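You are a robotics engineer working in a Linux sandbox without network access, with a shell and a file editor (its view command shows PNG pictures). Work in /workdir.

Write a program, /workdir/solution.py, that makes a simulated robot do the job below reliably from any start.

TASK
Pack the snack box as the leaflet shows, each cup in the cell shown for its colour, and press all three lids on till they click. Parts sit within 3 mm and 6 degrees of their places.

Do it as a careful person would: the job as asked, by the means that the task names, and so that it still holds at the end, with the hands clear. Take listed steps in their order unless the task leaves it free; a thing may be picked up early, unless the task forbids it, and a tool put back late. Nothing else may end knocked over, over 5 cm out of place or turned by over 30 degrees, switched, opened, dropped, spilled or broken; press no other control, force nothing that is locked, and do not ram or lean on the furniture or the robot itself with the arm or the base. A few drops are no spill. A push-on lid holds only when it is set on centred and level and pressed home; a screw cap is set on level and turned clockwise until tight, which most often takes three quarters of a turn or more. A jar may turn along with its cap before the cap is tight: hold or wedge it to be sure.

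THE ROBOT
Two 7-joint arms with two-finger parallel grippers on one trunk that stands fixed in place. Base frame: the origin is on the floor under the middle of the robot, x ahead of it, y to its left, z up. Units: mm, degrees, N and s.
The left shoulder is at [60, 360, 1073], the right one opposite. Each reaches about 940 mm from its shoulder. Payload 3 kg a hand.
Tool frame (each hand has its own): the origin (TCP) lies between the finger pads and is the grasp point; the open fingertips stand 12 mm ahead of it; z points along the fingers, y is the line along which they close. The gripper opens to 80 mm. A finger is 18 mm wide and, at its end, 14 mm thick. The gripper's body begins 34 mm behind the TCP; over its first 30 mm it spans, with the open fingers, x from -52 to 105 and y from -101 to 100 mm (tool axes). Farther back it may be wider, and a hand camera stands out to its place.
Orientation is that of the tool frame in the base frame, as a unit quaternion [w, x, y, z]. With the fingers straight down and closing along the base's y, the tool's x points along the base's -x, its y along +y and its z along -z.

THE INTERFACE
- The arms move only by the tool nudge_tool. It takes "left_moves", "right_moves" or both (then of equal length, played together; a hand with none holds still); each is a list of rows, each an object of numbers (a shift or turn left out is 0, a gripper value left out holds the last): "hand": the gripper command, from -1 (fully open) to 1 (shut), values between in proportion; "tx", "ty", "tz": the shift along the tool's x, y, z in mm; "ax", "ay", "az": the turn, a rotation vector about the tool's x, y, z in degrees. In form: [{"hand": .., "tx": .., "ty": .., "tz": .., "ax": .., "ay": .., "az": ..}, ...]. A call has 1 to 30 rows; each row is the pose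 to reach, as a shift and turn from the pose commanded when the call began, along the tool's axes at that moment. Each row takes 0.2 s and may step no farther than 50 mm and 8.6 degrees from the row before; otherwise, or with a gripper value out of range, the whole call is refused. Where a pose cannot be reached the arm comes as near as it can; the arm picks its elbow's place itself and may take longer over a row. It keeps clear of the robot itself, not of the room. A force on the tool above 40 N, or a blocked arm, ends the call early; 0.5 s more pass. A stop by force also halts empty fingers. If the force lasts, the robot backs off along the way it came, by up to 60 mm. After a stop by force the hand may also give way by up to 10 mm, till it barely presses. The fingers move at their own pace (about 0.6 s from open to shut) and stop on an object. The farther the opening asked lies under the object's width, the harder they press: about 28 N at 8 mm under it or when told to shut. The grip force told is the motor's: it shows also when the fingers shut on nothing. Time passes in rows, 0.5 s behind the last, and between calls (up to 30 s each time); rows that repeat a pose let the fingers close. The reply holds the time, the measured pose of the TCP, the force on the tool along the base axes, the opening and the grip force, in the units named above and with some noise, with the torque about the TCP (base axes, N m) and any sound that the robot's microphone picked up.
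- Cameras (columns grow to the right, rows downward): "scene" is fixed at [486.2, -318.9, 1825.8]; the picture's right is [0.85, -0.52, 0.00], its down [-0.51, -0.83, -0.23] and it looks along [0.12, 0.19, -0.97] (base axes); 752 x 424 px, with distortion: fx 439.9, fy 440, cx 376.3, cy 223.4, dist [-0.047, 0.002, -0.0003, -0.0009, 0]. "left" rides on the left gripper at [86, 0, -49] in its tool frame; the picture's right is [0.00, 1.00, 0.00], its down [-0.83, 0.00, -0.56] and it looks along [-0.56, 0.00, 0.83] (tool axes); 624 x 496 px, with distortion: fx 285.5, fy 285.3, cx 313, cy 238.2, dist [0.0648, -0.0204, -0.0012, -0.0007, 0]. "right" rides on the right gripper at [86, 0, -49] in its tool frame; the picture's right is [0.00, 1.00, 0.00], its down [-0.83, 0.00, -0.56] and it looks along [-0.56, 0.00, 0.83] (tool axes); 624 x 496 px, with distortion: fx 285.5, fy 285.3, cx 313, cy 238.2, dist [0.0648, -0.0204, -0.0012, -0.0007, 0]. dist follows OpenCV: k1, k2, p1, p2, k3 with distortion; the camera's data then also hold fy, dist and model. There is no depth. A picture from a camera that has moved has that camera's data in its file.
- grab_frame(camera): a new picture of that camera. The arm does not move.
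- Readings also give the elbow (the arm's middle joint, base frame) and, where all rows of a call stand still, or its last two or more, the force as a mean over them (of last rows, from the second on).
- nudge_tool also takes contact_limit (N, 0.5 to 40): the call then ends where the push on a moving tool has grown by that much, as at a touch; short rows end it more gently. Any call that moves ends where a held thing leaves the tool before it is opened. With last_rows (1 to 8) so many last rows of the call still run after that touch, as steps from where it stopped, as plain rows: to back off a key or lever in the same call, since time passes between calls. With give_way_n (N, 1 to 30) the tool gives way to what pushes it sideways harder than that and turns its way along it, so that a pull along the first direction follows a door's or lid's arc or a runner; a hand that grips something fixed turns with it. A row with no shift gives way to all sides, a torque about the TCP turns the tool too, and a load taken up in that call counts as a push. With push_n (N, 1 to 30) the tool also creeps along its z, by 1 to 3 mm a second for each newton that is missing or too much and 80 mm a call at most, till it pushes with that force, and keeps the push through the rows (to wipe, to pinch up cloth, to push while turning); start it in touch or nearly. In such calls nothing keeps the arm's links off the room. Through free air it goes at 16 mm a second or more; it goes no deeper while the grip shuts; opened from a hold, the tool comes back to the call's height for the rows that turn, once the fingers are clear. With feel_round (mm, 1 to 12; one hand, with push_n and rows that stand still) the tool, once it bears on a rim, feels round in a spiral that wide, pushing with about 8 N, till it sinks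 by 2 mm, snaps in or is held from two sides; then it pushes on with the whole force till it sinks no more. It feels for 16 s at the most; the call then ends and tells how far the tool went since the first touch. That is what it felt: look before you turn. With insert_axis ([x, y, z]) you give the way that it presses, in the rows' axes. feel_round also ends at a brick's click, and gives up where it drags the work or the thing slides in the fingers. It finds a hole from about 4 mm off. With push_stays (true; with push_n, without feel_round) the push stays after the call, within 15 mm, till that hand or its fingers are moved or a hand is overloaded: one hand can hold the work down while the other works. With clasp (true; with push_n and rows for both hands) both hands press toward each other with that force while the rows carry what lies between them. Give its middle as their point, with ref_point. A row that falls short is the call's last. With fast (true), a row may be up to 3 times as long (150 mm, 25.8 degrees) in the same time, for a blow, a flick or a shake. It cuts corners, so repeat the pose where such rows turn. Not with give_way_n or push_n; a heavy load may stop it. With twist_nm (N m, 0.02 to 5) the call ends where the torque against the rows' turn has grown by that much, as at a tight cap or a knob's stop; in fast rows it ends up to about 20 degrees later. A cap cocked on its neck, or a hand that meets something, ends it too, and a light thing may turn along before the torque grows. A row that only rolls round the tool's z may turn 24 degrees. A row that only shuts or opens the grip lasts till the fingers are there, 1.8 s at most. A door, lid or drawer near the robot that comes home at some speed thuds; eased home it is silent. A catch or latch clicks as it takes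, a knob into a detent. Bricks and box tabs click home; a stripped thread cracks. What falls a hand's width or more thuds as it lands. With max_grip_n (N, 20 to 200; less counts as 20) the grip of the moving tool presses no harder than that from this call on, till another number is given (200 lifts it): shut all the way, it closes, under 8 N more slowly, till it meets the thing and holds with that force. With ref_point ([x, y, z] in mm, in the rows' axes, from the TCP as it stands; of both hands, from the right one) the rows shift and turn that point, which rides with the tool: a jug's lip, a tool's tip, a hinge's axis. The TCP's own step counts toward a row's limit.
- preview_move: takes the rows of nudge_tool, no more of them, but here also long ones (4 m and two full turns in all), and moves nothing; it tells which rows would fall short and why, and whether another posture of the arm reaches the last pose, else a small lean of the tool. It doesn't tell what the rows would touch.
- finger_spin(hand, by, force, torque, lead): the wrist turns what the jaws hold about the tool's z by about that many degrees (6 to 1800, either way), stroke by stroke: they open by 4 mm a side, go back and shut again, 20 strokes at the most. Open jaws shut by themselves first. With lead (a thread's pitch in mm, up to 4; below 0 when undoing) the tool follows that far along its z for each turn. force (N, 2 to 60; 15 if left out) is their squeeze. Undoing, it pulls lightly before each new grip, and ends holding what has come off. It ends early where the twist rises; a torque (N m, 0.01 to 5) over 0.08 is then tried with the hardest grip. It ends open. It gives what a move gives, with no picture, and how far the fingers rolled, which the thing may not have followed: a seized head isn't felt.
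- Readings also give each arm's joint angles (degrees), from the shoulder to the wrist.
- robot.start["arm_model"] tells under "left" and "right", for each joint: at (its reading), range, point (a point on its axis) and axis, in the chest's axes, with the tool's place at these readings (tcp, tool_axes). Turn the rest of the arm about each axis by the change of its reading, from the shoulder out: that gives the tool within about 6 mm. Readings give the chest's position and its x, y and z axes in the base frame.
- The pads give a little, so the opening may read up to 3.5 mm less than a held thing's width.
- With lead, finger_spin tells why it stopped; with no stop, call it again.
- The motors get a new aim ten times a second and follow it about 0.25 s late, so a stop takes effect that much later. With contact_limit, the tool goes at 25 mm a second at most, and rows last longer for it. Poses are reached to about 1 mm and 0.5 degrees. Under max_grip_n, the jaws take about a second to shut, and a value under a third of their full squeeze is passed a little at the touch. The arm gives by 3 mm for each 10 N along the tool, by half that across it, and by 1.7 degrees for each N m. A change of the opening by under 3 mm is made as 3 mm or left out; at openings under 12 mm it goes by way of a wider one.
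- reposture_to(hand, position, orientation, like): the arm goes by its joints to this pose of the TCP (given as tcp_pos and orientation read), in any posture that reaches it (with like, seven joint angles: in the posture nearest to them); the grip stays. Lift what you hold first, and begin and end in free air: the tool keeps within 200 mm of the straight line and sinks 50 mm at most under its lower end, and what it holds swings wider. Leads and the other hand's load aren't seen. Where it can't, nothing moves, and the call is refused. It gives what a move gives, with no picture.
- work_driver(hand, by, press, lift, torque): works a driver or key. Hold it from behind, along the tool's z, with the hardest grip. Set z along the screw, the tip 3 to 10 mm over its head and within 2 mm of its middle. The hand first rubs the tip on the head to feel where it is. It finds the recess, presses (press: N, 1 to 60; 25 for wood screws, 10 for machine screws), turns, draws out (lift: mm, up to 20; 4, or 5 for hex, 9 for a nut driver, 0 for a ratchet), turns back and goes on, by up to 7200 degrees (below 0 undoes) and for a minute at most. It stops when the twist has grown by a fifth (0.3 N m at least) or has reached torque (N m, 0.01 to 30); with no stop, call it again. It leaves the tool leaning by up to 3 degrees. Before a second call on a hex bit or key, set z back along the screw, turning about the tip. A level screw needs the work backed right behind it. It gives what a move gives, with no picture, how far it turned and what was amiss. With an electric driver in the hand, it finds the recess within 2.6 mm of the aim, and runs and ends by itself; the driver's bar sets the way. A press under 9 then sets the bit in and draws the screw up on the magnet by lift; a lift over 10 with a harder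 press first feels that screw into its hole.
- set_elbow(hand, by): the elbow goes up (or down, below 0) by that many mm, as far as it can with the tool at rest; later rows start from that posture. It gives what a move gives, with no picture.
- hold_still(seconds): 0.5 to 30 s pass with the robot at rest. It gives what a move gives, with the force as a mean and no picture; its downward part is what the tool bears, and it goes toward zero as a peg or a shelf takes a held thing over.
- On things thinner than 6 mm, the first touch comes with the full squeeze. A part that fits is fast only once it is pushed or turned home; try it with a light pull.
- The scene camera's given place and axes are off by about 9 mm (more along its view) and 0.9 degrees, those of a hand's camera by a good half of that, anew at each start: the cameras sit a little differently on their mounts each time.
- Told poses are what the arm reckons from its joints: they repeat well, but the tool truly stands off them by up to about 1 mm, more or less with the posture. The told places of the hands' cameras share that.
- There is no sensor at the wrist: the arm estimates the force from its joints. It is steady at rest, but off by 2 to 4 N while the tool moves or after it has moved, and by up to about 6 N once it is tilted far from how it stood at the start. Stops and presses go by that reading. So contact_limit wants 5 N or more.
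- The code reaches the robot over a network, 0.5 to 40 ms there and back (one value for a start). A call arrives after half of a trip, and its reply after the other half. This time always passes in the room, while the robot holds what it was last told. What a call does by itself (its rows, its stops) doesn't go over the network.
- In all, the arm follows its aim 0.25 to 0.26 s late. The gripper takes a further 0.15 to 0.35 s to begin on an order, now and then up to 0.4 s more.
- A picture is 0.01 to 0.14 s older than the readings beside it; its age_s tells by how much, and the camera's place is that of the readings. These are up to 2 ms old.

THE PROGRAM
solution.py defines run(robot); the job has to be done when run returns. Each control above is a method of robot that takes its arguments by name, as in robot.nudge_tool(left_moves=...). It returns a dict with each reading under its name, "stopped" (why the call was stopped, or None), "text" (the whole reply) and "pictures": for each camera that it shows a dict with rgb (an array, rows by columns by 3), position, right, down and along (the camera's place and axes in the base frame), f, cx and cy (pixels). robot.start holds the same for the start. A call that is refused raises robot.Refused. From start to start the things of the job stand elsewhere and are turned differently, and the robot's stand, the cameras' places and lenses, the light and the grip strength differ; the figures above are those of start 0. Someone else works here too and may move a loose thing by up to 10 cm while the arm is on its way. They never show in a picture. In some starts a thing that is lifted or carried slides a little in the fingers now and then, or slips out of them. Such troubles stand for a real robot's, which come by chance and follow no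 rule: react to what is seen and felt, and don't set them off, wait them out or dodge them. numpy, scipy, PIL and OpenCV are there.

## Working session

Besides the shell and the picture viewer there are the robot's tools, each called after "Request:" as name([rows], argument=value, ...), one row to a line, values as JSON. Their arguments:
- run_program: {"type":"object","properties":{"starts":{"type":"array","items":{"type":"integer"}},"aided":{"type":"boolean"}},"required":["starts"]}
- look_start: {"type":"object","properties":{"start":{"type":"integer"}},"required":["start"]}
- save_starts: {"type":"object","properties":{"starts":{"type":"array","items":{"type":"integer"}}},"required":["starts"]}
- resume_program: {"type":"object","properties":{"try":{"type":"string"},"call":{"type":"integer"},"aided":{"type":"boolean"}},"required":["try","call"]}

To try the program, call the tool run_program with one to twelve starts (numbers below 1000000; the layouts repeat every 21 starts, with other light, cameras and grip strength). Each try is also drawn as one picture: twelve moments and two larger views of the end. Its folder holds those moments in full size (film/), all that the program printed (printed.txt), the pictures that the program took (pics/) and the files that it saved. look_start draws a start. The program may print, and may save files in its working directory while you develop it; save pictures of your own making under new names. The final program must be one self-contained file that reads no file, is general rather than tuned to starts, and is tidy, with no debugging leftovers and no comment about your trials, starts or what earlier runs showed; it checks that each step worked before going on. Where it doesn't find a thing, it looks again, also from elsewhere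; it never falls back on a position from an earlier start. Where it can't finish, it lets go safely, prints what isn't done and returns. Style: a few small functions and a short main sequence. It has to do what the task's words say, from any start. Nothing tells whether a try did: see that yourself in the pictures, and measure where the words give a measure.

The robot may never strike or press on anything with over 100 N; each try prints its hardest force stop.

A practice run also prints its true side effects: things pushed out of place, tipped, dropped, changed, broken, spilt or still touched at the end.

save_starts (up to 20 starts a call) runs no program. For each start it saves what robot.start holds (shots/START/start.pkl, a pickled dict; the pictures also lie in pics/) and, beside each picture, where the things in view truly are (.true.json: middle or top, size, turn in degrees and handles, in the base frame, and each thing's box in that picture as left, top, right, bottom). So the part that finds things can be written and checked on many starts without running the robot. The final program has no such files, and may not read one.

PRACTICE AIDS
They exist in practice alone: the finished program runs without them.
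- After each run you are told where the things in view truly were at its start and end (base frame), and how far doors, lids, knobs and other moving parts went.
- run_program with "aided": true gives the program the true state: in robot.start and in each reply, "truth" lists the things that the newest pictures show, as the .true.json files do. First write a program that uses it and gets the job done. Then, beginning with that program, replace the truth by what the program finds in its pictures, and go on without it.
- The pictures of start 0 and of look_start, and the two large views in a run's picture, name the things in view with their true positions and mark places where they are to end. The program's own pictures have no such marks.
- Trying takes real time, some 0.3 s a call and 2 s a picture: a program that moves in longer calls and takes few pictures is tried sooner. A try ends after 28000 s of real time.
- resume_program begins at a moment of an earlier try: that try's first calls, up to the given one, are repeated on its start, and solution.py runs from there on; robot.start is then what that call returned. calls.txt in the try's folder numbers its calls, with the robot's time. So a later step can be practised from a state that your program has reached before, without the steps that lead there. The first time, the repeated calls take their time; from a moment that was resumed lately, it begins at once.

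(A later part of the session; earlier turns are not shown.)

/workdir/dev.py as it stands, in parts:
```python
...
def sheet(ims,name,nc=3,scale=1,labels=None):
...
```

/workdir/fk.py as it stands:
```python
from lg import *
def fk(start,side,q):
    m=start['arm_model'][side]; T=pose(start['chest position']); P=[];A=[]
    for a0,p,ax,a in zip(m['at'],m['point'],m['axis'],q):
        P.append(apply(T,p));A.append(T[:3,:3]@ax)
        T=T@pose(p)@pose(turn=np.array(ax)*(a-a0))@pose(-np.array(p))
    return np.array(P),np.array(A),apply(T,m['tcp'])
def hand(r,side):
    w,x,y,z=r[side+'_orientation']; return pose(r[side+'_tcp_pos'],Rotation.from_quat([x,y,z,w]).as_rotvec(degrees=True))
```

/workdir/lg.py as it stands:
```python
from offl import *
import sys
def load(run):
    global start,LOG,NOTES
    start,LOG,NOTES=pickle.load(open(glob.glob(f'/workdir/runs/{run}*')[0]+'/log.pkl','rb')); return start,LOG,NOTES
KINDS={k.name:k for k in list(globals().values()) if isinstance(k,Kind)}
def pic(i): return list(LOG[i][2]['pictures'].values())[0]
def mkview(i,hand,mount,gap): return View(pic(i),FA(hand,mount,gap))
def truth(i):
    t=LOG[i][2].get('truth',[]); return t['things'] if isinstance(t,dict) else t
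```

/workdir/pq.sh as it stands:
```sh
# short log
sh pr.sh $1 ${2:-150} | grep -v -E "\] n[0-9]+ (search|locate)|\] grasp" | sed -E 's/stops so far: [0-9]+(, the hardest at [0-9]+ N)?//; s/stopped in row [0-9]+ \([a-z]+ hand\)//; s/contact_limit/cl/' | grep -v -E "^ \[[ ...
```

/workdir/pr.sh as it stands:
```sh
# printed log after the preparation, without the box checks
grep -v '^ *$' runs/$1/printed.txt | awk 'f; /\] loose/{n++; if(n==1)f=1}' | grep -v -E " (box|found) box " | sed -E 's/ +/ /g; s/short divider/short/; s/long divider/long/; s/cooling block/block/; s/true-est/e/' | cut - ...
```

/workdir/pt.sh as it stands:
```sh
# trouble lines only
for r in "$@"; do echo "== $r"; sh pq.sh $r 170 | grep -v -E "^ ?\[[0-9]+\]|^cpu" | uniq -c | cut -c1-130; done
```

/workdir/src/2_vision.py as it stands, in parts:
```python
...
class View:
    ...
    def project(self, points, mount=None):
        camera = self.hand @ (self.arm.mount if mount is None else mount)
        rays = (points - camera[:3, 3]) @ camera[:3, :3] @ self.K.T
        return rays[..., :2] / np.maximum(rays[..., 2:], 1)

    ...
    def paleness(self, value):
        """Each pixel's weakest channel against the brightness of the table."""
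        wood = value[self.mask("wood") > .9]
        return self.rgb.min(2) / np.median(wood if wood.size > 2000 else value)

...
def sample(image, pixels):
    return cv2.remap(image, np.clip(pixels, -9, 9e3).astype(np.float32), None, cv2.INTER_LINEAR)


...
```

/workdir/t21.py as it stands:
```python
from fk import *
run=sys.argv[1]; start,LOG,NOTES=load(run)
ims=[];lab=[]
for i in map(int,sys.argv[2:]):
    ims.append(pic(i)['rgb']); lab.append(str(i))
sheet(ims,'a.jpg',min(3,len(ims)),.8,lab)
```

Request:
run_program(starts=[28,38,39,23,25,31,24,27,30,32], aided=true)

```text
start 28: the program ran to its end; ended at 811 s after 494 calls; force stops 0; side effects: none; picture: runs/017_start28/film.png
truly, at the start (base frame, mm): snack box middle [732.0, -69.0, 767.0], turned -166.0 degrees; cooling block middle [644.0, 336.0, 758.0], turned -87.0 degrees; cooling block middle [608.0, 254.0, 758.0], turned -86.0 degrees; cooling block middle [667.0, 125.0, 758.0], turned -178.0 degrees; short divider middle [660.0, -245.0, 772.0], turned 0.0 degrees; short divider middle [660.0, -285.0, 772.0], turned 0.0 degrees; long divider middle [700.0, -205.0, 762.0], turned 0.0 degrees; pepper cup middle [706.0, -430.0, 770.0], turned -90.0 degrees; cucumber cup middle [622.0, -347.0, 770.0], turned -90.0 degrees; cheese cup middle [706.0, -347.0, 770.0], turned -90.0 degrees; olive cup middle [595.0, -433.0, 770.0], turned -34.0 degrees; hummus pot middle [802.0, -324.0, 770.0], turned -165.0 degrees; hummus pot middle [821.0, -438.0, 770.0], turned -159.0 degrees; dip lid middle [937.0, -333.0, 751.0], turned 120.0 degrees; dip lid middle [926.0, -434.0, 752.0], turned 176.0 degrees; snack box lid middle [821.0, 258.0, 778.0], turned -87.0 degrees
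truly, at the end (base frame, mm): snack box middle [668.0, -38.0, 767.0], turned -166.0 degrees; cooling block middle [604.0, -53.0, 754.0], turned -166.0 degrees; cooling block middle [668.0, -37.0, 754.0], turned -167.0 degrees; cooling block middle [733.0, -21.0, 754.0], turned -166.0 degrees; short divider middle [636.0, -45.0, 768.0], turned 104.0 degrees; short divider middle [700.0, -29.0, 768.0], turned -76.0 degrees; long divider middle [669.0, -37.0, 778.0], turned 14.0 degrees; pepper cup middle [725.0, 11.0, 786.0], turned -58.0 degrees; cucumber cup middle [612.0, -86.0, 786.0], turned -81.0 degrees; cheese cup middle [597.0, -20.0, 786.0], turned -81.0 degrees; olive cup middle [741.0, -53.0, 786.0], turned -15.0 degrees; hummus pot middle [676.0, -70.0, 786.0], turned -154.0 degrees; hummus pot middle [661.0, -5.0, 786.0], turned -139.0 degrees; dip lid middle [676.0, -70.0, 805.0], turned -87.0 degrees; dip lid middle [948.0, -503.0, 746.0], turned 139.0 degrees; snack box lid middle [821.0, 258.0, 778.0], turned -87.0 degrees

start 38: the program ran to its end; ended at 787 s after 463 calls; force stops 0; side effects: none; picture: runs/017_start38/film.png
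truly, at the start (base frame, mm): snack box middle [771.0, 31.0, 767.0], turned 26.0 degrees; cooling block middle [619.0, 398.0, 758.0], turned -90.0 degrees; cooling block middle [618.0, 310.0, 758.0], turned -90.0 degrees; cooling block middle [544.0, 180.0, 757.0], turned 18.0 degrees; short divider middle [594.0, -212.0, 772.0], turned 3.0 degrees; short divider middle [596.0, -252.0, 772.0], turned 3.0 degrees; long divider middle [631.0, -170.0, 762.0], turned 3.0 degrees; pepper cup middle [675.0, -396.0, 770.0], turned -3.0 degrees; cucumber cup middle [562.0, -316.0, 770.0], turned -87.0 degrees; cheese cup middle [645.0, -311.0, 770.0], turned -87.0 degrees; olive cup middle [551.0, -397.0, 770.0], turned 17.0 degrees; hummus pot middle [729.0, -306.0, 770.0], turned -87.0 degrees; hummus pot middle [721.0, -227.0, 770.0], turned -99.0 degrees; dip lid middle [847.0, -293.0, 754.0], turned -34.0 degrees; dip lid middle [778.0, -401.0, 754.0], turned -26.0 degrees; snack box lid middle [790.0, 309.0, 778.0], turned -90.0 degrees
truly, at the end (base frame, mm): snack box middle [666.0, 1.0, 767.0], turned 27.0 degrees; cooling block middle [607.0, -28.0, 754.0], turned -153.0 degrees; cooling block middle [666.0, 3.0, 754.0], turned -153.0 degrees; cooling block middle [726.0, 33.0, 754.0], turned 27.0 degrees; short divider middle [637.0, -13.0, 768.0], turned 117.0 degrees; short divider middle [696.0, 17.0, 768.0], turned 117.0 degrees; long divider middle [667.0, 2.0, 778.0], turned 27.0 degrees; pepper cup middle [711.0, 61.0, 786.0], turned 28.0 degrees; cucumber cup middle [622.0, -59.0, 786.0], turned -75.0 degrees; cheese cup middle [592.0, 1.0, 786.0], turned -65.0 degrees; olive cup middle [741.0, 2.0, 786.0], turned 39.0 degrees; hummus pot middle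 [651.0, 30.0, 786.0], turned -65.0 degrees; hummus pot middle [682.0, -29.0, 786.0], turned -87.0 degrees; dip lid middle [683.0, -29.0, 806.0], turned -12.0 degrees; dip lid middle [651.0, 30.0, 805.0], turned 6.0 degrees; snack box lid middle [666.0, 2.0, 815.0], turned 27.0 degrees

start 39: the program ran to its end; ended at 721 s after 456 calls; force stops 0; side effects: none; picture: runs/017_start39/film.png
truly, at the start (base frame, mm): snack box middle [480.0, 4.0, 767.0], turned -143.0 degrees; cooling block middle [413.0, 393.0, 758.0], turned -26.0 degrees; cooling block middle [418.0, 280.0, 758.0], turned -82.0 degrees; cooling block middle [430.0, 193.0, 758.0], turned -82.0 degrees; short divider middle [415.0, -201.0, 772.0], turned 2.0 degrees; short divider middle [416.0, -241.0, 772.0], turned 2.0 degrees; long divider middle [454.0, -160.0, 762.0], turned 2.0 degrees; pepper cup middle [466.0, -384.0, 770.0], turned -88.0 degrees; cucumber cup middle [380.0, -304.0, 770.0], turned -88.0 degrees; cheese cup middle [569.0, -206.0, 770.0], turned -65.0 degrees; olive cup middle [357.0, -396.0, 770.0], turned -97.0 degrees; hummus pot middle [469.0, -310.0, 770.0], turned -152.0 degrees; hummus pot middle [550.0, -382.0, 770.0], turned -88.0 degrees; dip lid middle [662.0, -270.0, 754.0], turned -109.0 degrees; dip lid middle [662.0, -404.0, 752.0], turned -174.0 degrees; snack box lid middle [588.0, 305.0, 778.0], turned -82.0 degrees
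truly, at the end (base frame, mm): snack box middle [481.0, 3.0, 767.0], turned -143.0 degrees; cooling block middle [428.0, -37.0, 754.0], turned -143.0 degrees; cooling block middle [481.0, 5.0, 754.0], turned -143.0 degrees; cooling block middle [534.0, 45.0, 754.0], turned -142.0 degrees; short divider middle [455.0, -16.0, 768.0], turned 127.0 degrees; short divider middle [508.0, 23.0, 768.0], turned 127.0 degrees; long divider middle [482.0, 4.0, 778.0], turned 38.0 degrees; pepper cup middle [514.0, 70.0, 786.0], turned -46.0 degrees; cucumber cup middle [449.0, -63.0, 786.0], turned -136.0 degrees; cheese cup middle [408.0, -9.0, 786.0], turned -52.0 degrees; olive cup middle [554.0, 18.0, 786.0], turned -95.0 degrees; hummus pot middle [501.0, -23.0, 786.0], turned 141.0 degrees; hummus pot middle [461.0, 31.0, 786.0], turned -55.0 degrees; dip lid middle [501.0, -23.0, 805.0], turned -167.0 degrees; dip lid middle [461.0, 31.0, 806.0], turned 137.0 degrees; snack box lid middle [481.0, 3.0, 814.0], turned 37.0 degrees

start 23: the program ran to its end; ended at 753 s after 457 calls; force stops 0; side effects: none; picture: runs/017_start23/film.png
truly, at the start (base frame, mm): snack box middle [662.0, 85.0, 767.0], turned -101.0 degrees; cooling block middle [562.0, 458.0, 758.0], turned -59.0 degrees; cooling block middle [568.0, 352.0, 758.0], turned -90.0 degrees; cooling block middle [569.0, 264.0, 758.0], turned -90.0 degrees; short divider middle [560.0, -145.0, 772.0], turned 0.0 degrees; short divider middle [560.0, -185.0, 772.0], turned 0.0 degrees; long divider middle [600.0, -105.0, 762.0], turned 0.0 degrees; pepper cup middle [606.0, -330.0, 770.0], turned -90.0 degrees; cucumber cup middle [705.0, -149.0, 770.0], turned -2.0 degrees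; cheese cup middle [606.0, -247.0, 770.0], turned -90.0 degrees; olive cup middle [467.0, -257.0, 766.0], turned -121.0 degrees; hummus pot middle [674.0, -223.0, 770.0], turned 91.0 degrees; hummus pot middle [690.0, -330.0, 770.0], turned -90.0 degrees; dip lid middle [889.0, -263.0, 746.0], turned 10.0 degrees; dip lid middle [826.0, -350.0, 751.0], turned 99.0 degrees; snack box lid middle [750.0, 355.0, 778.0], turned 84.0 degrees
truly, at the end (base frame, mm): snack box middle [632.0, 44.0, 767.0], turned -101.0 degrees; cooling block middle [618.0, -21.0, 754.0], turned -101.0 degrees; cooling block middle [631.0, 45.0, 754.0], turned -102.0 degrees; cooling block middle [643.0, 108.0, 754.0], turned -102.0 degrees; short divider middle [625.0, 11.0, 768.0], turned -11.0 degrees; short divider middle [638.0, 77.0, 768.0], turned -11.0 degrees; long divider middle [631.0, 44.0, 778.0], turned 79.0 degrees; pepper cup middle [612.0, 116.0, 786.0], turned -106.0 degrees; cucumber cup middle [652.0, -27.0, 786.0], turned -28.0 degrees; cheese cup middle [585.0, -14.0, 786.0], turned -116.0 degrees; olive cup middle [677.0, 103.0, 786.0], turned 2.0 degrees; hummus pot middle [665.0, 37.0, 786.0], turned 65.0 degrees; hummus pot middle [599.0, 49.0, 786.0], turned -106.0 degrees; dip lid middle [599.0, 49.0, 805.0], turned -126.0 degrees; dip lid middle [665.0, 37.0, 805.0], turned -47.0 degrees; snack box lid middle [631.0, 44.0, 815.0], turned 79.0 degrees

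start 25: the program ran to its end; ended at 712 s after 427 calls; force stops 0; side effects: none; picture: runs/017_start25/film.png
truly, at the start (base frame, mm): snack box middle [639.0, 77.0, 767.0], turned -72.0 degrees; cooling block middle [522.0, 455.0, 758.0], turned -87.0 degrees; cooling block middle [553.0, 358.0, 758.0], turned -92.0 degrees; cooling block middle [550.0, 270.0, 758.0], turned -92.0 degrees; short divider middle [545.0, -147.0, 772.0], turned 1.0 degrees; short divider middle [545.0, -187.0, 772.0], turned 1.0 degrees; long divider middle [584.0, -107.0, 762.0], turned 1.0 degrees; pepper cup middle [594.0, -332.0, 770.0], turned -89.0 degrees; cucumber cup middle [659.0, -171.0, 770.0], turned -179.0 degrees; cheese cup middle [592.0, -249.0, 770.0], turned -89.0 degrees; olive cup middle [510.0, -333.0, 770.0], turned -89.0 degrees; hummus pot middle [676.0, -247.0, 770.0], turned -89.0 degrees; hummus pot middle [684.0, -348.0, 770.0], turned 55.0 degrees; dip lid middle [760.0, -226.0, 754.0], turned 53.0 degrees; dip lid middle [765.0, -329.0, 754.0], turned -89.0 degrees; snack box lid middle [725.0, 352.0, 778.0], turned -92.0 degrees
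truly, at the end (base frame, mm): snack box middle [641.0, 78.0, 767.0], turned -72.0 degrees; cooling block middle [660.0, 14.0, 754.0], turned -72.0 degrees; cooling block middle [641.0, 78.0, 754.0], turned -72.0 degrees; cooling block middle [620.0, 141.0, 754.0], turned -72.0 degrees; short divider middle [652.0, 46.0, 768.0], turned 18.0 degrees; short divider middle [631.0, 109.0, 768.0], turned 18.0 degrees; long divider middle [641.0, 78.0, 778.0], turned 108.0 degrees; pepper cup middle [589.0, 131.0, 786.0], turned -76.0 degrees; cucumber cup middle [693.0, 25.0, 786.0], turned -175.0 degrees; cheese cup middle [630.0, 5.0, 786.0], turned -86.0 degrees; olive cup middle [652.0, 151.0, 786.0], turned 174.0 degrees; hummus pot middle [673.0, 89.0, 786.0], turned -86.0 degrees; hummus pot middle [609.0, 67.0, 786.0], turned 68.0 degrees; dip lid middle [673.0, 89.0, 806.0], turned 56.0 degrees; dip lid middle [609.0, 67.0, 805.0], turned -76.0 degrees; snack box lid middle [641.0, 77.0, 815.0], turned -72.0 degrees

start 31: the program ran to its end; ended at 759 s after 455 calls; force stops 0; side effects: none; picture: runs/017_start31/film.png
truly, at the start (base frame, mm): snack box middle [674.0, 60.0, 767.0], turned -96.0 degrees; cooling block middle [569.0, 422.0, 758.0], turned -89.0 degrees; cooling block middle [570.0, 334.0, 758.0], turned -89.0 degrees; cooling block middle [571.0, 246.0, 758.0], turned -89.0 degrees; short divider middle [557.0, -165.0, 772.0], turned 2.0 degrees; short divider middle [558.0, -205.0, 772.0], turned 2.0 degrees; long divider middle [595.0, -123.0, 762.0], turned 2.0 degrees; pepper cup middle [592.0, -351.0, 770.0], turned 11.0 degrees; cucumber cup middle [523.0, -268.0, 770.0], turned -88.0 degrees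; cheese cup middle [607.0, -265.0, 770.0], turned -88.0 degrees; olive cup middle [480.0, -351.0, 768.0], turned 57.0 degrees; hummus pot middle [702.0, -273.0, 770.0], turned -179.0 degrees; hummus pot middle [694.0, -345.0, 770.0], turned -88.0 degrees; dip lid middle [778.0, -259.0, 754.0], turned -88.0 degrees; dip lid middle [781.0, -342.0, 754.0], turned -88.0 degrees; snack box lid middle [742.0, 336.0, 778.0], turned -89.0 degrees
truly, at the end (base frame, mm): snack box middle [637.0, 46.0, 767.0], turned -96.0 degrees; cooling block middle [630.0, -21.0, 754.0], turned -96.0 degrees; cooling block middle [637.0, 47.0, 754.0], turned -95.0 degrees; cooling block middle [642.0, 111.0, 754.0], turned -96.0 degrees; short divider middle [634.0, 12.0, 768.0], turned -6.0 degrees; short divider middle [641.0, 78.0, 768.0], turned -6.0 degrees; long divider middle [637.0, 45.0, 778.0], turned 84.0 degrees; pepper cup middle [610.0, 115.0, 786.0], turned 1.0 degrees; cucumber cup middle [664.0, -23.0, 786.0], turned -99.0 degrees; cheese cup middle [597.0, -17.0, 786.0], turned -99.0 degrees; olive cup middle [677.0, 108.0, 786.0], turned 4.0 degrees; hummus pot middle [670.0, 42.0, 786.0], turned 168.0 degrees; hummus pot middle [604.0, 48.0, 786.0], turned -98.0 degrees; dip lid middle [670.0, 42.0, 805.0], turned -99.0 degrees; dip lid middle [604.0, 48.0, 805.0], turned -99.0 degrees; snack box lid middle [637.0, 46.0, 815.0], turned -96.0 degrees

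start 24: the program ran to its end; ended at 518 s after 308 calls; force stops 0; side effects: none; picture: runs/017_start24/film.png
truly, at the start (base frame, mm): snack box middle [604.0, 59.0, 767.0], turned -179.0 degrees; cooling block middle [453.0, 443.0, 758.0], turned -90.0 degrees; cooling block middle [453.0, 355.0, 758.0], turned -90.0 degrees; cooling block middle [391.0, 221.0, 757.0], turned -13.0 degrees; short divider middle [440.0, -168.0, 772.0], turned 4.0 degrees; short divider middle [443.0, -208.0, 772.0], turned 4.0 degrees; long divider middle [477.0, -125.0, 762.0], turned 4.0 degrees; pepper cup middle [498.0, -349.0, 770.0], turned -86.0 degrees; cucumber cup middle [409.0, -272.0, 770.0], turned -86.0 degrees; cheese cup middle [492.0, -267.0, 770.0], turned -86.0 degrees; olive cup middle [414.0, -355.0, 770.0], turned -86.0 degrees; hummus pot middle [564.0, -192.0, 770.0], turned -98.0 degrees; hummus pot middle [571.0, -295.0, 770.0], turned -130.0 degrees; dip lid middle [709.0, -257.0, 752.0], turned 169.0 degrees; dip lid middle [669.0, -338.0, 754.0], turned -86.0 degrees; snack box lid middle [625.0, 355.0, 778.0], turned -90.0 degrees
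truly, at the end (base frame, mm): snack box middle [551.0, -36.0, 767.0], turned -176.0 degrees; cooling block middle [453.0, 443.0, 758.0], turned -90.0 degrees; cooling block middle [551.0, -35.0, 754.0], turned -176.0 degrees; cooling block middle [618.0, -31.0, 754.0], turned 3.0 degrees; short divider middle [518.0, -38.0, 768.0], turned 94.0 degrees; short divider middle [583.0, -34.0, 768.0], turned -86.0 degrees; long divider middle [477.0, -126.0, 762.0], turned 4.0 degrees; pepper cup middle [498.0, -349.0, 770.0], turned -86.0 degrees; cucumber cup middle [409.0, -280.0, 770.0], turned -86.0 degrees; cheese cup middle [495.0, -274.0, 770.0], turned -88.0 degrees; olive cup middle [414.0, -355.0, 770.0], turned -86.0 degrees; hummus pot middle [564.0, -192.0, 770.0], turned -98.0 degrees; hummus pot middle [571.0, -295.0, 770.0], turned -130.0 degrees; dip lid middle [710.0, -257.0, 752.0], turned 171.0 degrees; dip lid middle [669.0, -339.0, 754.0], turned -86.0 degrees; snack box lid middle [625.0, 355.0, 778.0], turned -90.0 degrees

start 27: the program ran to its end; ended at 773 s after 459 calls; force stops 0; side effects: none; picture: runs/017_start27/film.png
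truly, at the start (base frame, mm): snack box middle [805.0, -49.0, 767.0], turned 17.0 degrees; cooling block middle [645.0, 348.0, 758.0], turned 80.0 degrees; cooling block middle [653.0, 255.0, 758.0], turned -90.0 degrees; cooling block middle [665.0, 151.0, 758.0], turned -59.0 degrees; short divider middle [657.0, -247.0, 772.0], turned -1.0 degrees; short divider middle [656.0, -287.0, 772.0], turned -1.0 degrees; long divider middle [698.0, -207.0, 762.0], turned -1.0 degrees; pepper cup middle [699.0, -433.0, 770.0], turned -91.0 degrees; cucumber cup middle [596.0, -351.0, 770.0], turned 79.0 degrees; cheese cup middle [791.0, -269.0, 770.0], turned 143.0 degrees; olive cup middle [615.0, -431.0, 770.0], turned -91.0 degrees; hummus pot middle [785.0, -351.0, 770.0], turned -91.0 degrees; hummus pot middle [705.0, -354.0, 770.0], turned -115.0 degrees; dip lid middle [871.0, -414.0, 754.0], turned 101.0 degrees; dip lid middle [785.0, -428.0, 754.0], turned -169.0 degrees; snack box lid middle [825.0, 255.0, 778.0], turned -90.0 degrees
truly, at the end (base frame, mm): snack box middle [672.0, -2.0, 767.0], turned 18.0 degrees; cooling block middle [608.0, -21.0, 754.0], turned 18.0 degrees; cooling block middle [672.0, -1.0, 754.0], turned -162.0 degrees; cooling block middle [734.0, 19.0, 754.0], turned 18.0 degrees; short divider middle [641.0, -12.0, 768.0], turned 108.0 degrees; short divider middle [703.0, 8.0, 768.0], turned 108.0 degrees; long divider middle [672.0, -2.0, 778.0], turned 18.0 degrees; pepper cup middle [725.0, 51.0, 786.0], turned -69.0 degrees; cucumber cup middle [619.0, -54.0, 786.0], turned 92.0 degrees; cheese cup middle [599.0, 9.0, 786.0], turned 157.0 degrees; olive cup middle [745.0, -13.0, 786.0], turned -68.0 degrees; hummus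 pot middle [661.0, 29.0, 786.0], turned -78.0 degrees; hummus pot middle [683.0, -33.0, 786.0], turned -103.0 degrees; dip lid middle [662.0, 29.0, 806.0], turned 34.0 degrees; dip lid middle [683.0, -33.0, 805.0], turned -146.0 degrees; snack box lid middle [672.0, -2.0, 815.0], turned 18.0 degrees

start 30: the program ran to its end; ended at 813 s after 484 calls; force stops 0; side effects: none; picture: runs/017_start30/film.png
truly, at the start (base frame, mm): snack box middle [677.0, -29.0, 767.0], turned -56.0 degrees; cooling block middle [508.0, 372.0, 758.0], turned -23.0 degrees; cooling block middle [553.0, 255.0, 758.0], turned -90.0 degrees; cooling block middle [496.0, 137.0, 758.0], turned -11.0 degrees; short divider middle [560.0, -245.0, 772.0], turned 0.0 degrees; short divider middle [560.0, -285.0, 772.0], turned 0.0 degrees; long divider middle [600.0, -205.0, 762.0], turned 0.0 degrees; pepper cup middle [643.0, -444.0, 770.0], turned 138.0 degrees; cucumber cup middle [522.0, -347.0, 770.0], turned -90.0 degrees; cheese cup middle [666.0, -362.0, 770.0], turned -179.0 degrees; olive cup middle [501.0, -450.0, 770.0], turned -47.0 degrees; hummus pot middle [702.0, -260.0, 770.0], turned -19.0 degrees; hummus pot middle [746.0, -426.0, 770.0], turned 90.0 degrees; dip lid middle [814.0, -344.0, 754.0], turned -98.0 degrees; dip lid middle [824.0, -453.0, 751.0], turned -30.0 degrees; snack box lid middle [725.0, 255.0, 778.0], turned -90.0 degrees
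truly, at the end (base frame, mm): snack box middle [651.0, -28.0, 767.0], turned -57.0 degrees; cooling block middle [686.0, -83.0, 754.0], turned -57.0 degrees; cooling block middle [650.0, -28.0, 754.0], turned -56.0 degrees; cooling block middle [613.0, 28.0, 754.0], turned 123.0 degrees; short divider middle [668.0, -55.0, 768.0], turned 33.0 degrees; short divider middle [632.0, 1.0, 768.0], turned 33.0 degrees; long divider middle [650.0, -28.0, 778.0], turned -56.0 degrees; pepper cup middle [586.0, 9.0, 786.0], turned 177.0 degrees; cucumber cup middle [714.0, -64.0, 786.0], turned -132.0 degrees; cheese cup middle [659.0, -100.0, 786.0], turned 118.0 degrees; olive cup middle [642.0, 45.0, 786.0], turned 43.0 degrees; hummus pot middle [679.0, -9.0, 786.0], turned -86.0 degrees; hummus pot middle [624.0, -45.0, 786.0], turned 38.0 degrees; dip lid middle [679.0, -9.0, 805.0], turned 71.0 degrees; dip lid middle [624.0, -45.0, 806.0], turned 180.0 degrees; snack box lid middle [651.0, -28.0, 815.0], turned -57.0 degrees

start 32: the program ran to its end; ended at 762 s after 459 calls; force stops 0; side effects: none; picture: runs/017_start32/film.png
truly, at the start (base frame, mm): snack box middle [702.0, 62.0, 767.0], turned 82.0 degrees; cooling block middle [631.0, 431.0, 758.0], turned -95.0 degrees; cooling block middle [624.0, 344.0, 758.0], turned -95.0 degrees; cooling block middle [616.0, 256.0, 758.0], turned -95.0 degrees; short divider middle [617.0, -150.0, 772.0], turned 1.0 degrees; short divider middle [618.0, -190.0, 772.0], turned 1.0 degrees; long divider middle [656.0, -109.0, 762.0], turned 1.0 degrees; pepper cup middle [668.0, -334.0, 770.0], turned -89.0 degrees; cucumber cup middle [582.0, -253.0, 770.0], turned -89.0 degrees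; cheese cup middle [666.0, -251.0, 770.0], turned -89.0 degrees; olive cup middle [584.0, -336.0, 770.0], turned -89.0 degrees; hummus pot middle [750.0, -249.0, 770.0], turned -89.0 degrees; hummus pot middle [752.0, -332.0, 770.0], turned -89.0 degrees; dip lid middle [831.0, -233.0, 754.0], turned 61.0 degrees; dip lid middle [874.0, -337.0, 752.0], turned 4.0 degrees; snack box lid middle [795.0, 330.0, 778.0], turned -95.0 degrees
truly, at the end (base frame, mm): snack box middle [651.0, 33.0, 767.0], turned 83.0 degrees; cooling block middle [642.0, -32.0, 754.0], turned -98.0 degrees; cooling block middle [651.0, 34.0, 754.0], turned -97.0 degrees; cooling block middle [659.0, 99.0, 754.0], turned -97.0 degrees; short divider middle [647.0, 1.0, 768.0], turned -7.0 degrees; short divider middle [656.0, 66.0, 768.0], turned -8.0 degrees; long divider middle [652.0, 34.0, 778.0], turned 83.0 degrees; pepper cup middle [628.0, 103.0, 786.0], turned -101.0 degrees; cucumber cup middle [676.0, -36.0, 786.0], turned -111.0 degrees; cheese cup middle [610.0, -28.0, 786.0], turned -111.0 degrees; olive cup middle [693.0, 95.0, 786.0], turned -111.0 degrees; hummus pot middle [685.0, 29.0, 786.0], turned -101.0 degrees; hummus pot middle [619.0, 38.0, 786.0], turned -101.0 degrees; dip lid middle [685.0, 29.0, 805.0], turned 49.0 degrees; dip lid middle [619.0, 38.0, 805.0], turned -129.0 degrees; snack box lid middle [651.0, 33.0, 814.0], turned -97.0 degrees
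```

```bash
cd /workdir; sh pt.sh $(ls runs | grep ^017); sh pq.sh 017_start28 | tail -9; sh pq.sh 017_start24 | cut -c1-150 | head -60
```

```text
== 017_start23
== 017_start24
      1 short: it does not go into its place
      2 short: it had to be drawn clear first
      1 block: it has not been found yet
      1 Stopped, as the block is not to be seen. Not done: cooling block, long, olive cup, cheese cup, cucumber cup, pepper cup, h
== 017_start25
== 017_start27
      1 pepper cup: it is no longer where it was
== 017_start28
      1 short: it slipped out of the right hand
      1 pepper cup: it slipped out of the right hand
      1 dip lid: it is no longer where it was
      1 dip lid: the fingers missed it
      1 Stopped, as the hands cannot get at the dip lid. Not done: dip lid, box lid
== 017_start30
      1 cheese cup: it is no longer where it was
== 017_start31
== 017_start32
      1 box lid: it is no longer where it was
== 017_start38
== 017_start39
[467] n97 stray dip lid (950.7,-483.4,738.2) y1.7 t0.0 sup [1.0, 1.0, 1.0] | e [-0.7 0.4 1.8] y141.0 t0
[469] drag 367 [-48.5 35.3 0. ]
[472] n99 pick dip lid (950.0,-483.6,740.7) y131.6 t4.8 sup [1.0, 1.0] | e [ 0.4 0.3 -0.7] y141.0 t0
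 [474] right t772.9 {'cl': 7} [924.7, -479.6, 758.1] F [-1.6, 0.8, 1.9] open 73.9 0.0 right hand out of reach, approached as far as the arm
dip lid: the fingers missed it
[488] n101 stray dip lid (948.3,-502.9,738.5) y-0.2 t0.0 sup [1.0, 1.0, 1.0] | e [-0.3 -0.1 1.5] y139.0 t0
[491] drag 481 [-72.8 52.9 0. ]
Stopped, as the hands cannot get at the dip lid. Not done: dip lid, box lid
cpu 47.753114359 
[67] n8 pick short (439.9,-167.5,747.3) y3.7 t0.0 sup [0.96, 1.0] | e [ 0.1 -0.5 0.7] y4.0 t0
[81] short by False [ 0.5 -0.3 -0.3 -0.1 0.2 0.1]
[87] n11 after short (570.7,59.0,744.9) y-88.7 t0.1 sup [0.91] off [ 0.7 -0. 0.9 -0.1 -0.1 0.1] | e [ 0.3 -1. -0.9] y91.0 t0
[91] n13 pick short (442.6,-207.6,748.2) y3.7 t0.0 sup [0.99, 1.0] | e [ 0.4 -0.4 -0.2] y4.0 t0
 [104] right t171.4 {'cl': 7} [636.9, 61.9, 801.3] F [-0.9, 0.7, 0.1] open 2.1 45.2  TOUCH
[105] short by True [ 2. -0. -12.8 -0.1 0.2 0. ]
 [111] right t181.2 {'cl': 7} [636.0, 61.2, 829.8] F [0.1, 0.6, -1.6] open 2.1 45.5  TOUCH
[112] short by True [ 7.6 -0.3 -40.7 -0.1 0.1 0. ]
 [118] right t190.5 {'cl': 7} [638.4, 61.7, 829.1] F [-0.5, -0.5, -0.8] open 2.1 45.4  TOUCH
[119] short by True [ 7.1 -0.3 -40.1 -0.2 -0. 0. ]
 [125] right t200.1 {'cl': 7} [637.5, 64.0, 826.3] F [-0.4, 1.0, 0.4] open 2.1 44.9  TOUCH
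[126] short by True [ 6.3 -0.7 -37.4 -0. -0. -0.1]
 [132] right t209.7 {'cl': 7} [637.3, 60.0, 821.6] F [-1.1, 1.0, 0.1] open 2.1 45.3  TOUCH
[133] short by True [ 5.4 -0.4 -32.8 -0. 0.3 -0.1]
short: it does not go into its place
 [137] right t218.5 {'cl': 7} [441.6, -207.4, 830.5] F [-1.4, -0.3, 2.1] open 2.1 44.9  TOUCH
[148] n16 stray short (421.3,-207.9,756.0) y3.7 t46.8 sup [0.99, 0.99, 0.99] | e [ 0.5 -0.6 0.6] y4.0 t50
[150] handover inf []
[150] drag 13 [-58.7 12.5 0. ]
 [153] right t248.1 {'cl': 6} [423.1, -221.5, 774.9] F [-0.2, 0.7, 1.2] open 0.0 31.8  TOUCH
short: it had to be drawn clear first
[167] n19 stray short (390.6,-201.8,762.9) y-171.7 t106.0 sup [0.99, 0.83, 0.95] | e [-0. 0.6 0.8] y9.0 t107
[169] handover 194.9 [185, 186, 209] [56. 1. 24.] [-18. 0. 42.] [0. 0. 0.] [560. -50. 930.]
[169] drag 8 [-34.2 7.3 0. ]
 [172] right t289.7 {'cl': 6} [392.9, -219.7, 774.8] F [-0.5, 2.3, 1.0] open 0.0 32.8  TOUCH
 [174] right t292.0 {'push_n': 5, 'cl': 14} [384.3, -218.0, 774.2] F [-1.7, 0.3, 2.8] open 0.0 33.9  TOUCH
short: it had to be drawn clear first
[186] n22 stray short (381.2,-199.5,753.3) y91.0 t87.8 sup [0.99, 0.87, 0.99] | e [0.1 0.3 0.7] y9.0 t89
[188] handover 14.8 [10, 60, 108] [59. 9. 24.] [ 0. 0. 42.] [0. 0. 0.] [560. 60. 930.]
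[191] n24 pick short (380.5,-199.4,755.6) y99.3 t90.0 sup [0.95, 0.97] | e [ 0.6 0.1 -0.6] y9.0 t89
[197] n25 lifted short (380.1,-199.3,865.7) y95.5 t88.9 sup [0.92] off [-0. 0.1 0.2 -1.3 0.3 -0.1] | e [ 0. -0. -0.2] y10.0 t89
[204] n26 pick short (560.4,60.0,929.0) y-164.4 t45.3 sup [0.91, 0.84] | e [-0.1 0.7 0.1] y177.0 t46
[231] short by False [-0.3 -0. -0.2 -0. 0.2 0.2]
[237] n31 after short (584.7,-34.1,745.5) y-86.5 t0.3 sup [0.93] off [ 0. -0.1 1.5 0. -0.3 -0. ] | e [-0.7 -0. -1.5] y-86.0 t0
[243] n33 pick block (391.7,221.5,747.2) y-102.9 t6.0 sup [1.0, 1.0] | e [-0.5 0.5 -0.1] y-13.0 t6
[253] short by False [-0. 0.8 0. 0.2 -0. 0.1]
[259] n36 after block (618.3,-30.9,741.8) y-86.7 t0.5 sup [0.83] off [-0.4 1.3 -2.2 0.5 -0.1 -0.4] | e [-0.2 -0.1 2.2] y3.0 t0
[265] n38 pick block (453.5,355.3,748.4) y-0.2 t0.0 sup [1.0, 1.0] | e [-0.5 -0.3 -0.4] y-90.0 t0
[276] short by False [-0. -0.2 -0.4 -0.1 -0.1 0.1]
[282] n41 after block (551.2,-35.5,741.4) y-86.6 t0.5 sup [0.84] off [-0.5 0.2 -2.6 0.5 0. -0.1] | e [-0.1 0.5 2.6] y-176.0 t0
block: it has not been found yet
Stopped, as the block is not to be seen. Not done: cooling block, long, olive cup, cheese cup, cucumber cup, pepper cup, hummus pot, hummus pot, dip l
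cpu 52.644825846 
```

```bash
cd /workdir; grep -E "loose|box box|found box" runs/017_start24/printed.txt | sed -n '1,16p' | cut -c1-700; sh pr.sh 017_start24 | grep -E "search block"; python3 t21.py 017_start24 97 141 143
```

```text
[3] n0 found box (603.3,57.9,740.0) y-179.0 t0.0 sup [0.99] | true-est [0.7 1.1 0. ] y-179.0 t0
[24] n1 box box (606.3,61.0,740.0) y-179.0 t0.0 sup [1.0] off [-3.1 -3.   0.   0.  -0.   0. ] | true-est [-2.3 -2.  -0. ] y-179.0 t0
[24] n2 found box (606.1,61.0,740.0) y-179.0 t0.0 sup [1.0] | true-est [-2.1 -2.   0. ] y-179.0 t0
[45] n4 box box (603.4,57.6,740.0) y-179.5 t0.0 sup [0.54] off [ 0.9  1.2  0.  -0.   0.  -0.7] | true-est [ 0.6  1.4 -0. ] y-179.0 t0
[45] n5 found box (601.7,58.4,740.0) y-179.4 t0.0 sup [0.4] | true-est [2.3 0.6 0. ] y-179.0 t0
[63] loose [('cooling block', '(391.3,222.4,749.1) y77.0 t6.4'), ('cooling block', '(452.8,355.0,750.0) y-0.1 t0.0'), ('olive cup', '(413.8,-354.6,748.8) y0.0 t0.0'), ('cheese cup', '(492.1,-266.4,749.6) y0.0 t0.0'), ('cucumber cup', '(408.5,-271.8,749.0) y0.0 t0.0'), ('pepper cup', '(497.6,-348.6,748.9) y-0.0 t0.0'), ('hummus pot', '(571.2,-294.5,748.7) y-0.0 t0.0'), ('dip lid', '(706.8,-256.7,746.3) y-0.2 t12.9'), ('dip lid', '(668.2,-338.2,747.6) y0.0 t0.0'), ('hummus pot', '(563.3,-192.0,748.5) y0.0 t0.0'), ('box lid', '(624.9,355.7,747.5) y-90.1 t0.0'), ('long divider', '(476.8,-125.1,748.0) y3.6 t0.0'), ('short divider', '(442.3,-207.7,748.4) y3.7 t0.0'), ('short divider', '(439.6,-167
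[75] n9 box box (604.1,58.6,740.0) y-178.6 t0.0 sup [0.99] off [ 0.   0.2  0.  -0.   0.   0. ] | true-est [-0.1  0.4 -0. ] y-179.0 t0
[87] n10 box box (603.7,60.4,740.0) y-178.8 t0.0 sup [0.99] off [ 0.4 -1.8 -0.   0.  -0.  -0.2] | true-est [ 0.3 -0.4 -0. ] y-179.0 t0
[99] n14 box box (603.9,59.7,740.0) y-178.8 t0.0 sup [0.94] off [-0.2  0.7  0.  -0.  -0.  -0. ] | true-est [ 0.1  0.3 -0. ] y-179.0 t0
[214] n27 box box (603.9,59.7,740.0) y-178.8 t0.0 sup [0.0] off [ 0.  0.  0. -0. -0. -0.] | true-est [-52.9 -94.7  -0. ] y-176.0 t0
[221] n28 box box (603.9,59.7,740.0) y-178.8 t0.0 sup [0.0] off [ 0.  0.  0. -0. -0. -0.] | true-est [-52.9 -94.7  -0. ] y-176.0 t0
[221] n29 found box (550.9,-34.4,740.0) y-176.3 t0.0 sup [1.0] | true-est [ 0.1 -0.6  0. ] y-176.0 t0
[237] n30 box box (551.9,-36.1,740.0) y-176.5 t0.0 sup [0.99] off [-0.8  1.8 -0.   0.   0.  -0.2] | true-est [-0.9  0.1  0. ] y-176.0 t0
[251] n34 box box (551.7,-32.8,740.0) y-176.4 t0.0 sup [0.77] off [-0.1 -3.3  0.  -0.  -0.   0.1] | true-est [-0.7 -3.2  0. ] y-176.0 t0
[259] n35 box box (550.9,-35.6,740.0) y-176.3 t0.0 sup [1.0] off [ 0.9 -0.5 -0.  -0.  -0.   0.2] | true-est [ 0.1 -0.4  0. ] y-176.0 t0
[274] n39 box box (551.7,-32.4,740.0) y-176.3 t0.0 sup [0.82] off [-1.  -3.1  0.  -0.   0.   0.1] | true-est [-0.7 -3.6  0. ] y-176.0 t0
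[289] n42 search block (551.1,-35.9,740.0) y-0.0 t0.0 sup [0.0, 0.0, 0.0] | e [-0.1 0.9 4. ] y-176.0 t0
[297] n43 search block (581.1,-285.9,740.0) y-0.0 t0.0 sup [0.0, 0.0, 0.0, 0.0] | e [-30.1 250.9 4. ] y-176.0 t0
[306] n44 search block (581.1,214.1,740.0) y-0.0 t0.0 sup [0.0, 0.0, 0.0, 0.0] | e [ 36.9 -245.1 4. ] y3.0 t0Traceback (most recent call last):
  File "/workdir/t21.py", line 5, in <module>
    ims.append(pic(i)['rgb']); lab.append(str(i))
               ~~~^^^
  File "/workdir/lg.py", line 7, in pic
    def pic(i): return list(LOG[i][2]['pictures'].values())[0]
                       ~~~~~~~~~~~~~~~~~~~~~~~~~~~~~~~~~~~~^^^
IndexError: list index out of range
```

```bash
cd /workdir; python3 - <<'E'
from fk import *
s,L,N=load('017_start24')
print([i for i,(n,k,r) in enumerate(L[:150]) if n=='grab_frame'])
idx=[v[0] for v in N[44][3]]; print(idx)
sheet([pic(i)['rgb'] for i in [5,7,9]+idx[:2]+[98]],'a.jpg',3,.8,[str(i) for i in [5,7,9]+idx[:2]+[98]])
E
```

```text
[2, 5, 7, 9, 11, 14, 16, 18, 20, 23, 26, 28, 30, 32, 34, 36, 38, 41, 44, 47, 49, 51, 53, 55, 57, 59, 62, 64, 66, 74, 86, 88, 90, 98, 143, 145, 147, 149]
[299, 301, 303, 305]
```

View /workdir/tmp/a.jpg

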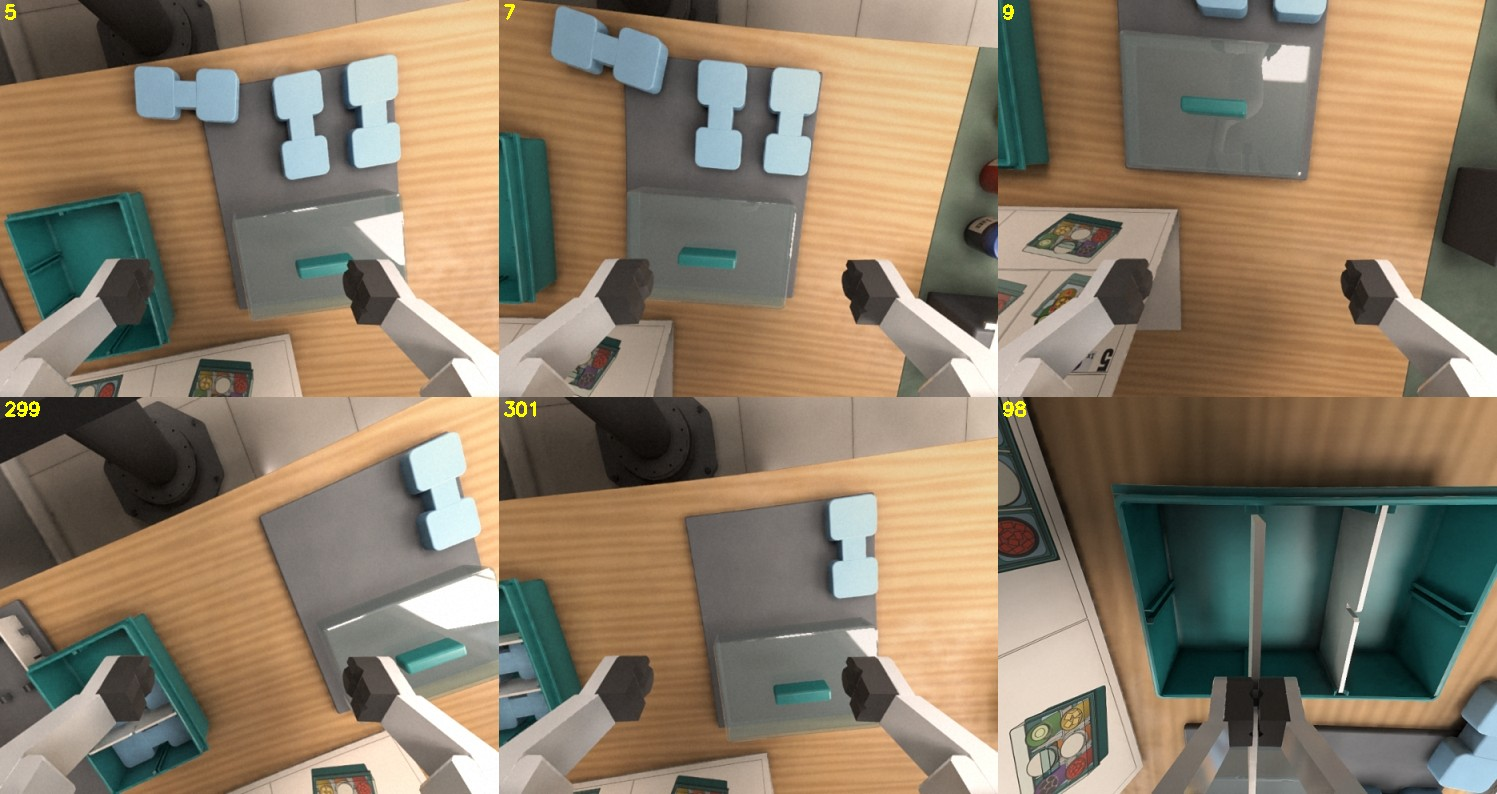

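```bash
cd /workdir; cat > t23.py <<'E'
from fk import *
import os
np.set_printoptions(precision=2)
out=[]
for run in sorted(os.listdir('runs')):
    if not run.startswith(('016','017')): continue
    s,L,N=load(run); cal=[n for n in N if n[0]=='calib'][0]; mount=cal[3][0][2]; vals=[]
    for i in (5,7):
        if L[i][0]!='grab_frame': i+=1
        if L[i][0]!='grab_frame': continue
        v=mkview(i,hand(L[i-1][2],'left'),mount,80); hsv=cv2.cvtColor(v.rgb,cv2.COLOR_RGB2HSV); pale=v.paleness(hsv[...,2])
        for t in truth(i):
            if t['name']=='cooling block':
                px=v.project(np.array([[np.add(t['centre'],(0,0,9))]],float))
                if sample(v.open,px)[0,0]>.9: vals.append([*sample(hsv,px)[0,0],sample(pale,px)[0,0]])
        tray=v.project(np.array([[np.add(t['centre'],(85,0,-10)) for t in truth(i) if t['name']=='cooling block']],float))
    vals=np.array(vals); print(run,'hue',vals[:,0].min().round(),vals[:,0].max().round(),'sat',vals[:,1].min().round(2),vals[:,1].max().round(2),'val',vals[:,2].max().round(2),'pale',vals[:,3].min().round(2),vals[:,3].max().round(2),'tray',np.median(sample(hsv,tray)[0],0),np.median(sample(pale,tray)).round(2))
E
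python3 t23.py
```

```text
016_start21 hue 200.0 201.0 sat 0.26 0.3 val 0.91 pale 0.71 0.94 tray [30.81  0.04  0.34] 0.47
016_start22 hue 202.0 204.0 sat 0.3 0.35 val 0.84 pale 0.71 0.89 tray [207.48   0.09   0.35] 0.47
016_start23 hue 200.0 203.0 sat 0.29 0.33 val 0.83 pale 0.7 1.06 tray [81.19  0.01  0.27] 0.47
016_start25 hue 198.0 208.0 sat 0.31 0.4 val 1.0 pale 0.73 1.06 tray [215.68   0.14   0.35] 0.49
016_start26 hue 199.0 202.0 sat 0.25 0.28 val 0.88 pale 0.75 1.03 tray [29.92  0.07  0.33] 0.46
016_start28 hue 202.0 205.0 sat 0.28 0.34 val 0.93 pale 0.73 1.04 tray [215.69   0.04   0.43] 0.53
016_start29 hue 201.0 203.0 sat 0.29 0.33 val 0.91 pale 0.68 0.95 tray [198.17   0.02   0.38] 0.51
016_start31 hue 201.0 203.0 sat 0.31 0.35 val 0.94 pale 0.71 0.98 tray [194.12   0.05   0.33] 0.47
016_start34 hue 201.0 206.0 sat 0.29 0.35 val 1.0 pale 0.71 1.02 tray [225.02   0.05   0.37] 0.44
016_start36 hue 201.0 202.0 sat 0.26 0.32 val 0.84 pale 0.74 1.04 tray [133.5    0.02   0.27] 0.49
016_start38 hue 204.0 207.0 sat 0.36 0.41 val 0.98 pale 0.66 0.94 tray [209.89   0.15   0.38] 0.54
016_start39 hue 200.0 202.0 sat 0.17 0.26 val 0.79 pale 0.69 1.01 tray [30.17  0.1   0.3 ] 0.41
017_start23 hue 200.0 203.0 sat 0.29 0.33 val 0.82 pale 0.7 1.05 tray [90.31  0.01  0.28] 0.47
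017_start24 hue 186.0 203.0 sat 0.12 0.26 val 0.9 pale 0.66 1.16 tray [17.16  0.06  0.47] 0.45
017_start25 hue 198.0 208.0 sat 0.31 0.4 val 1.0 pale 0.73 1.06 tray [215.02   0.14   0.35] 0.49
017_start27 hue 180.0 202.0 sat 0.14 0.32 val 1.0 pale 0.77 1.01 tray [160.19   0.03   0.4 ] 0.49
017_start28 hue 202.0 204.0 sat 0.28 0.34 val 0.93 pale 0.72 1.05 tray [214.41   0.04   0.43] 0.52
017_start30 hue 202.0 204.0 sat 0.26 0.31 val 0.79 pale 0.77 0.99 tray [22.65  0.02  0.31] 0.53
017_start31 hue 201.0 203.0 sat 0.31 0.35 val 0.94 pale 0.71 0.97 tray [194.4    0.05   0.33] 0.46
017_start32 hue 203.0 205.0 sat 0.35 0.38 val 0.79 pale 0.69 0.99 tray [209.29   0.09   0.26] 0.44
017_start38 hue 205.0 206.0 sat 0.36 0.41 val 0.98 pale 0.68 0.94 tray [210.36   0.14   0.37] 0.53
017_start39 hue 200.0 202.0 sat 0.17 0.26 val 0.8 pale 0.68 1.02 tray [32.8  0.1  0.3] 0.41
```

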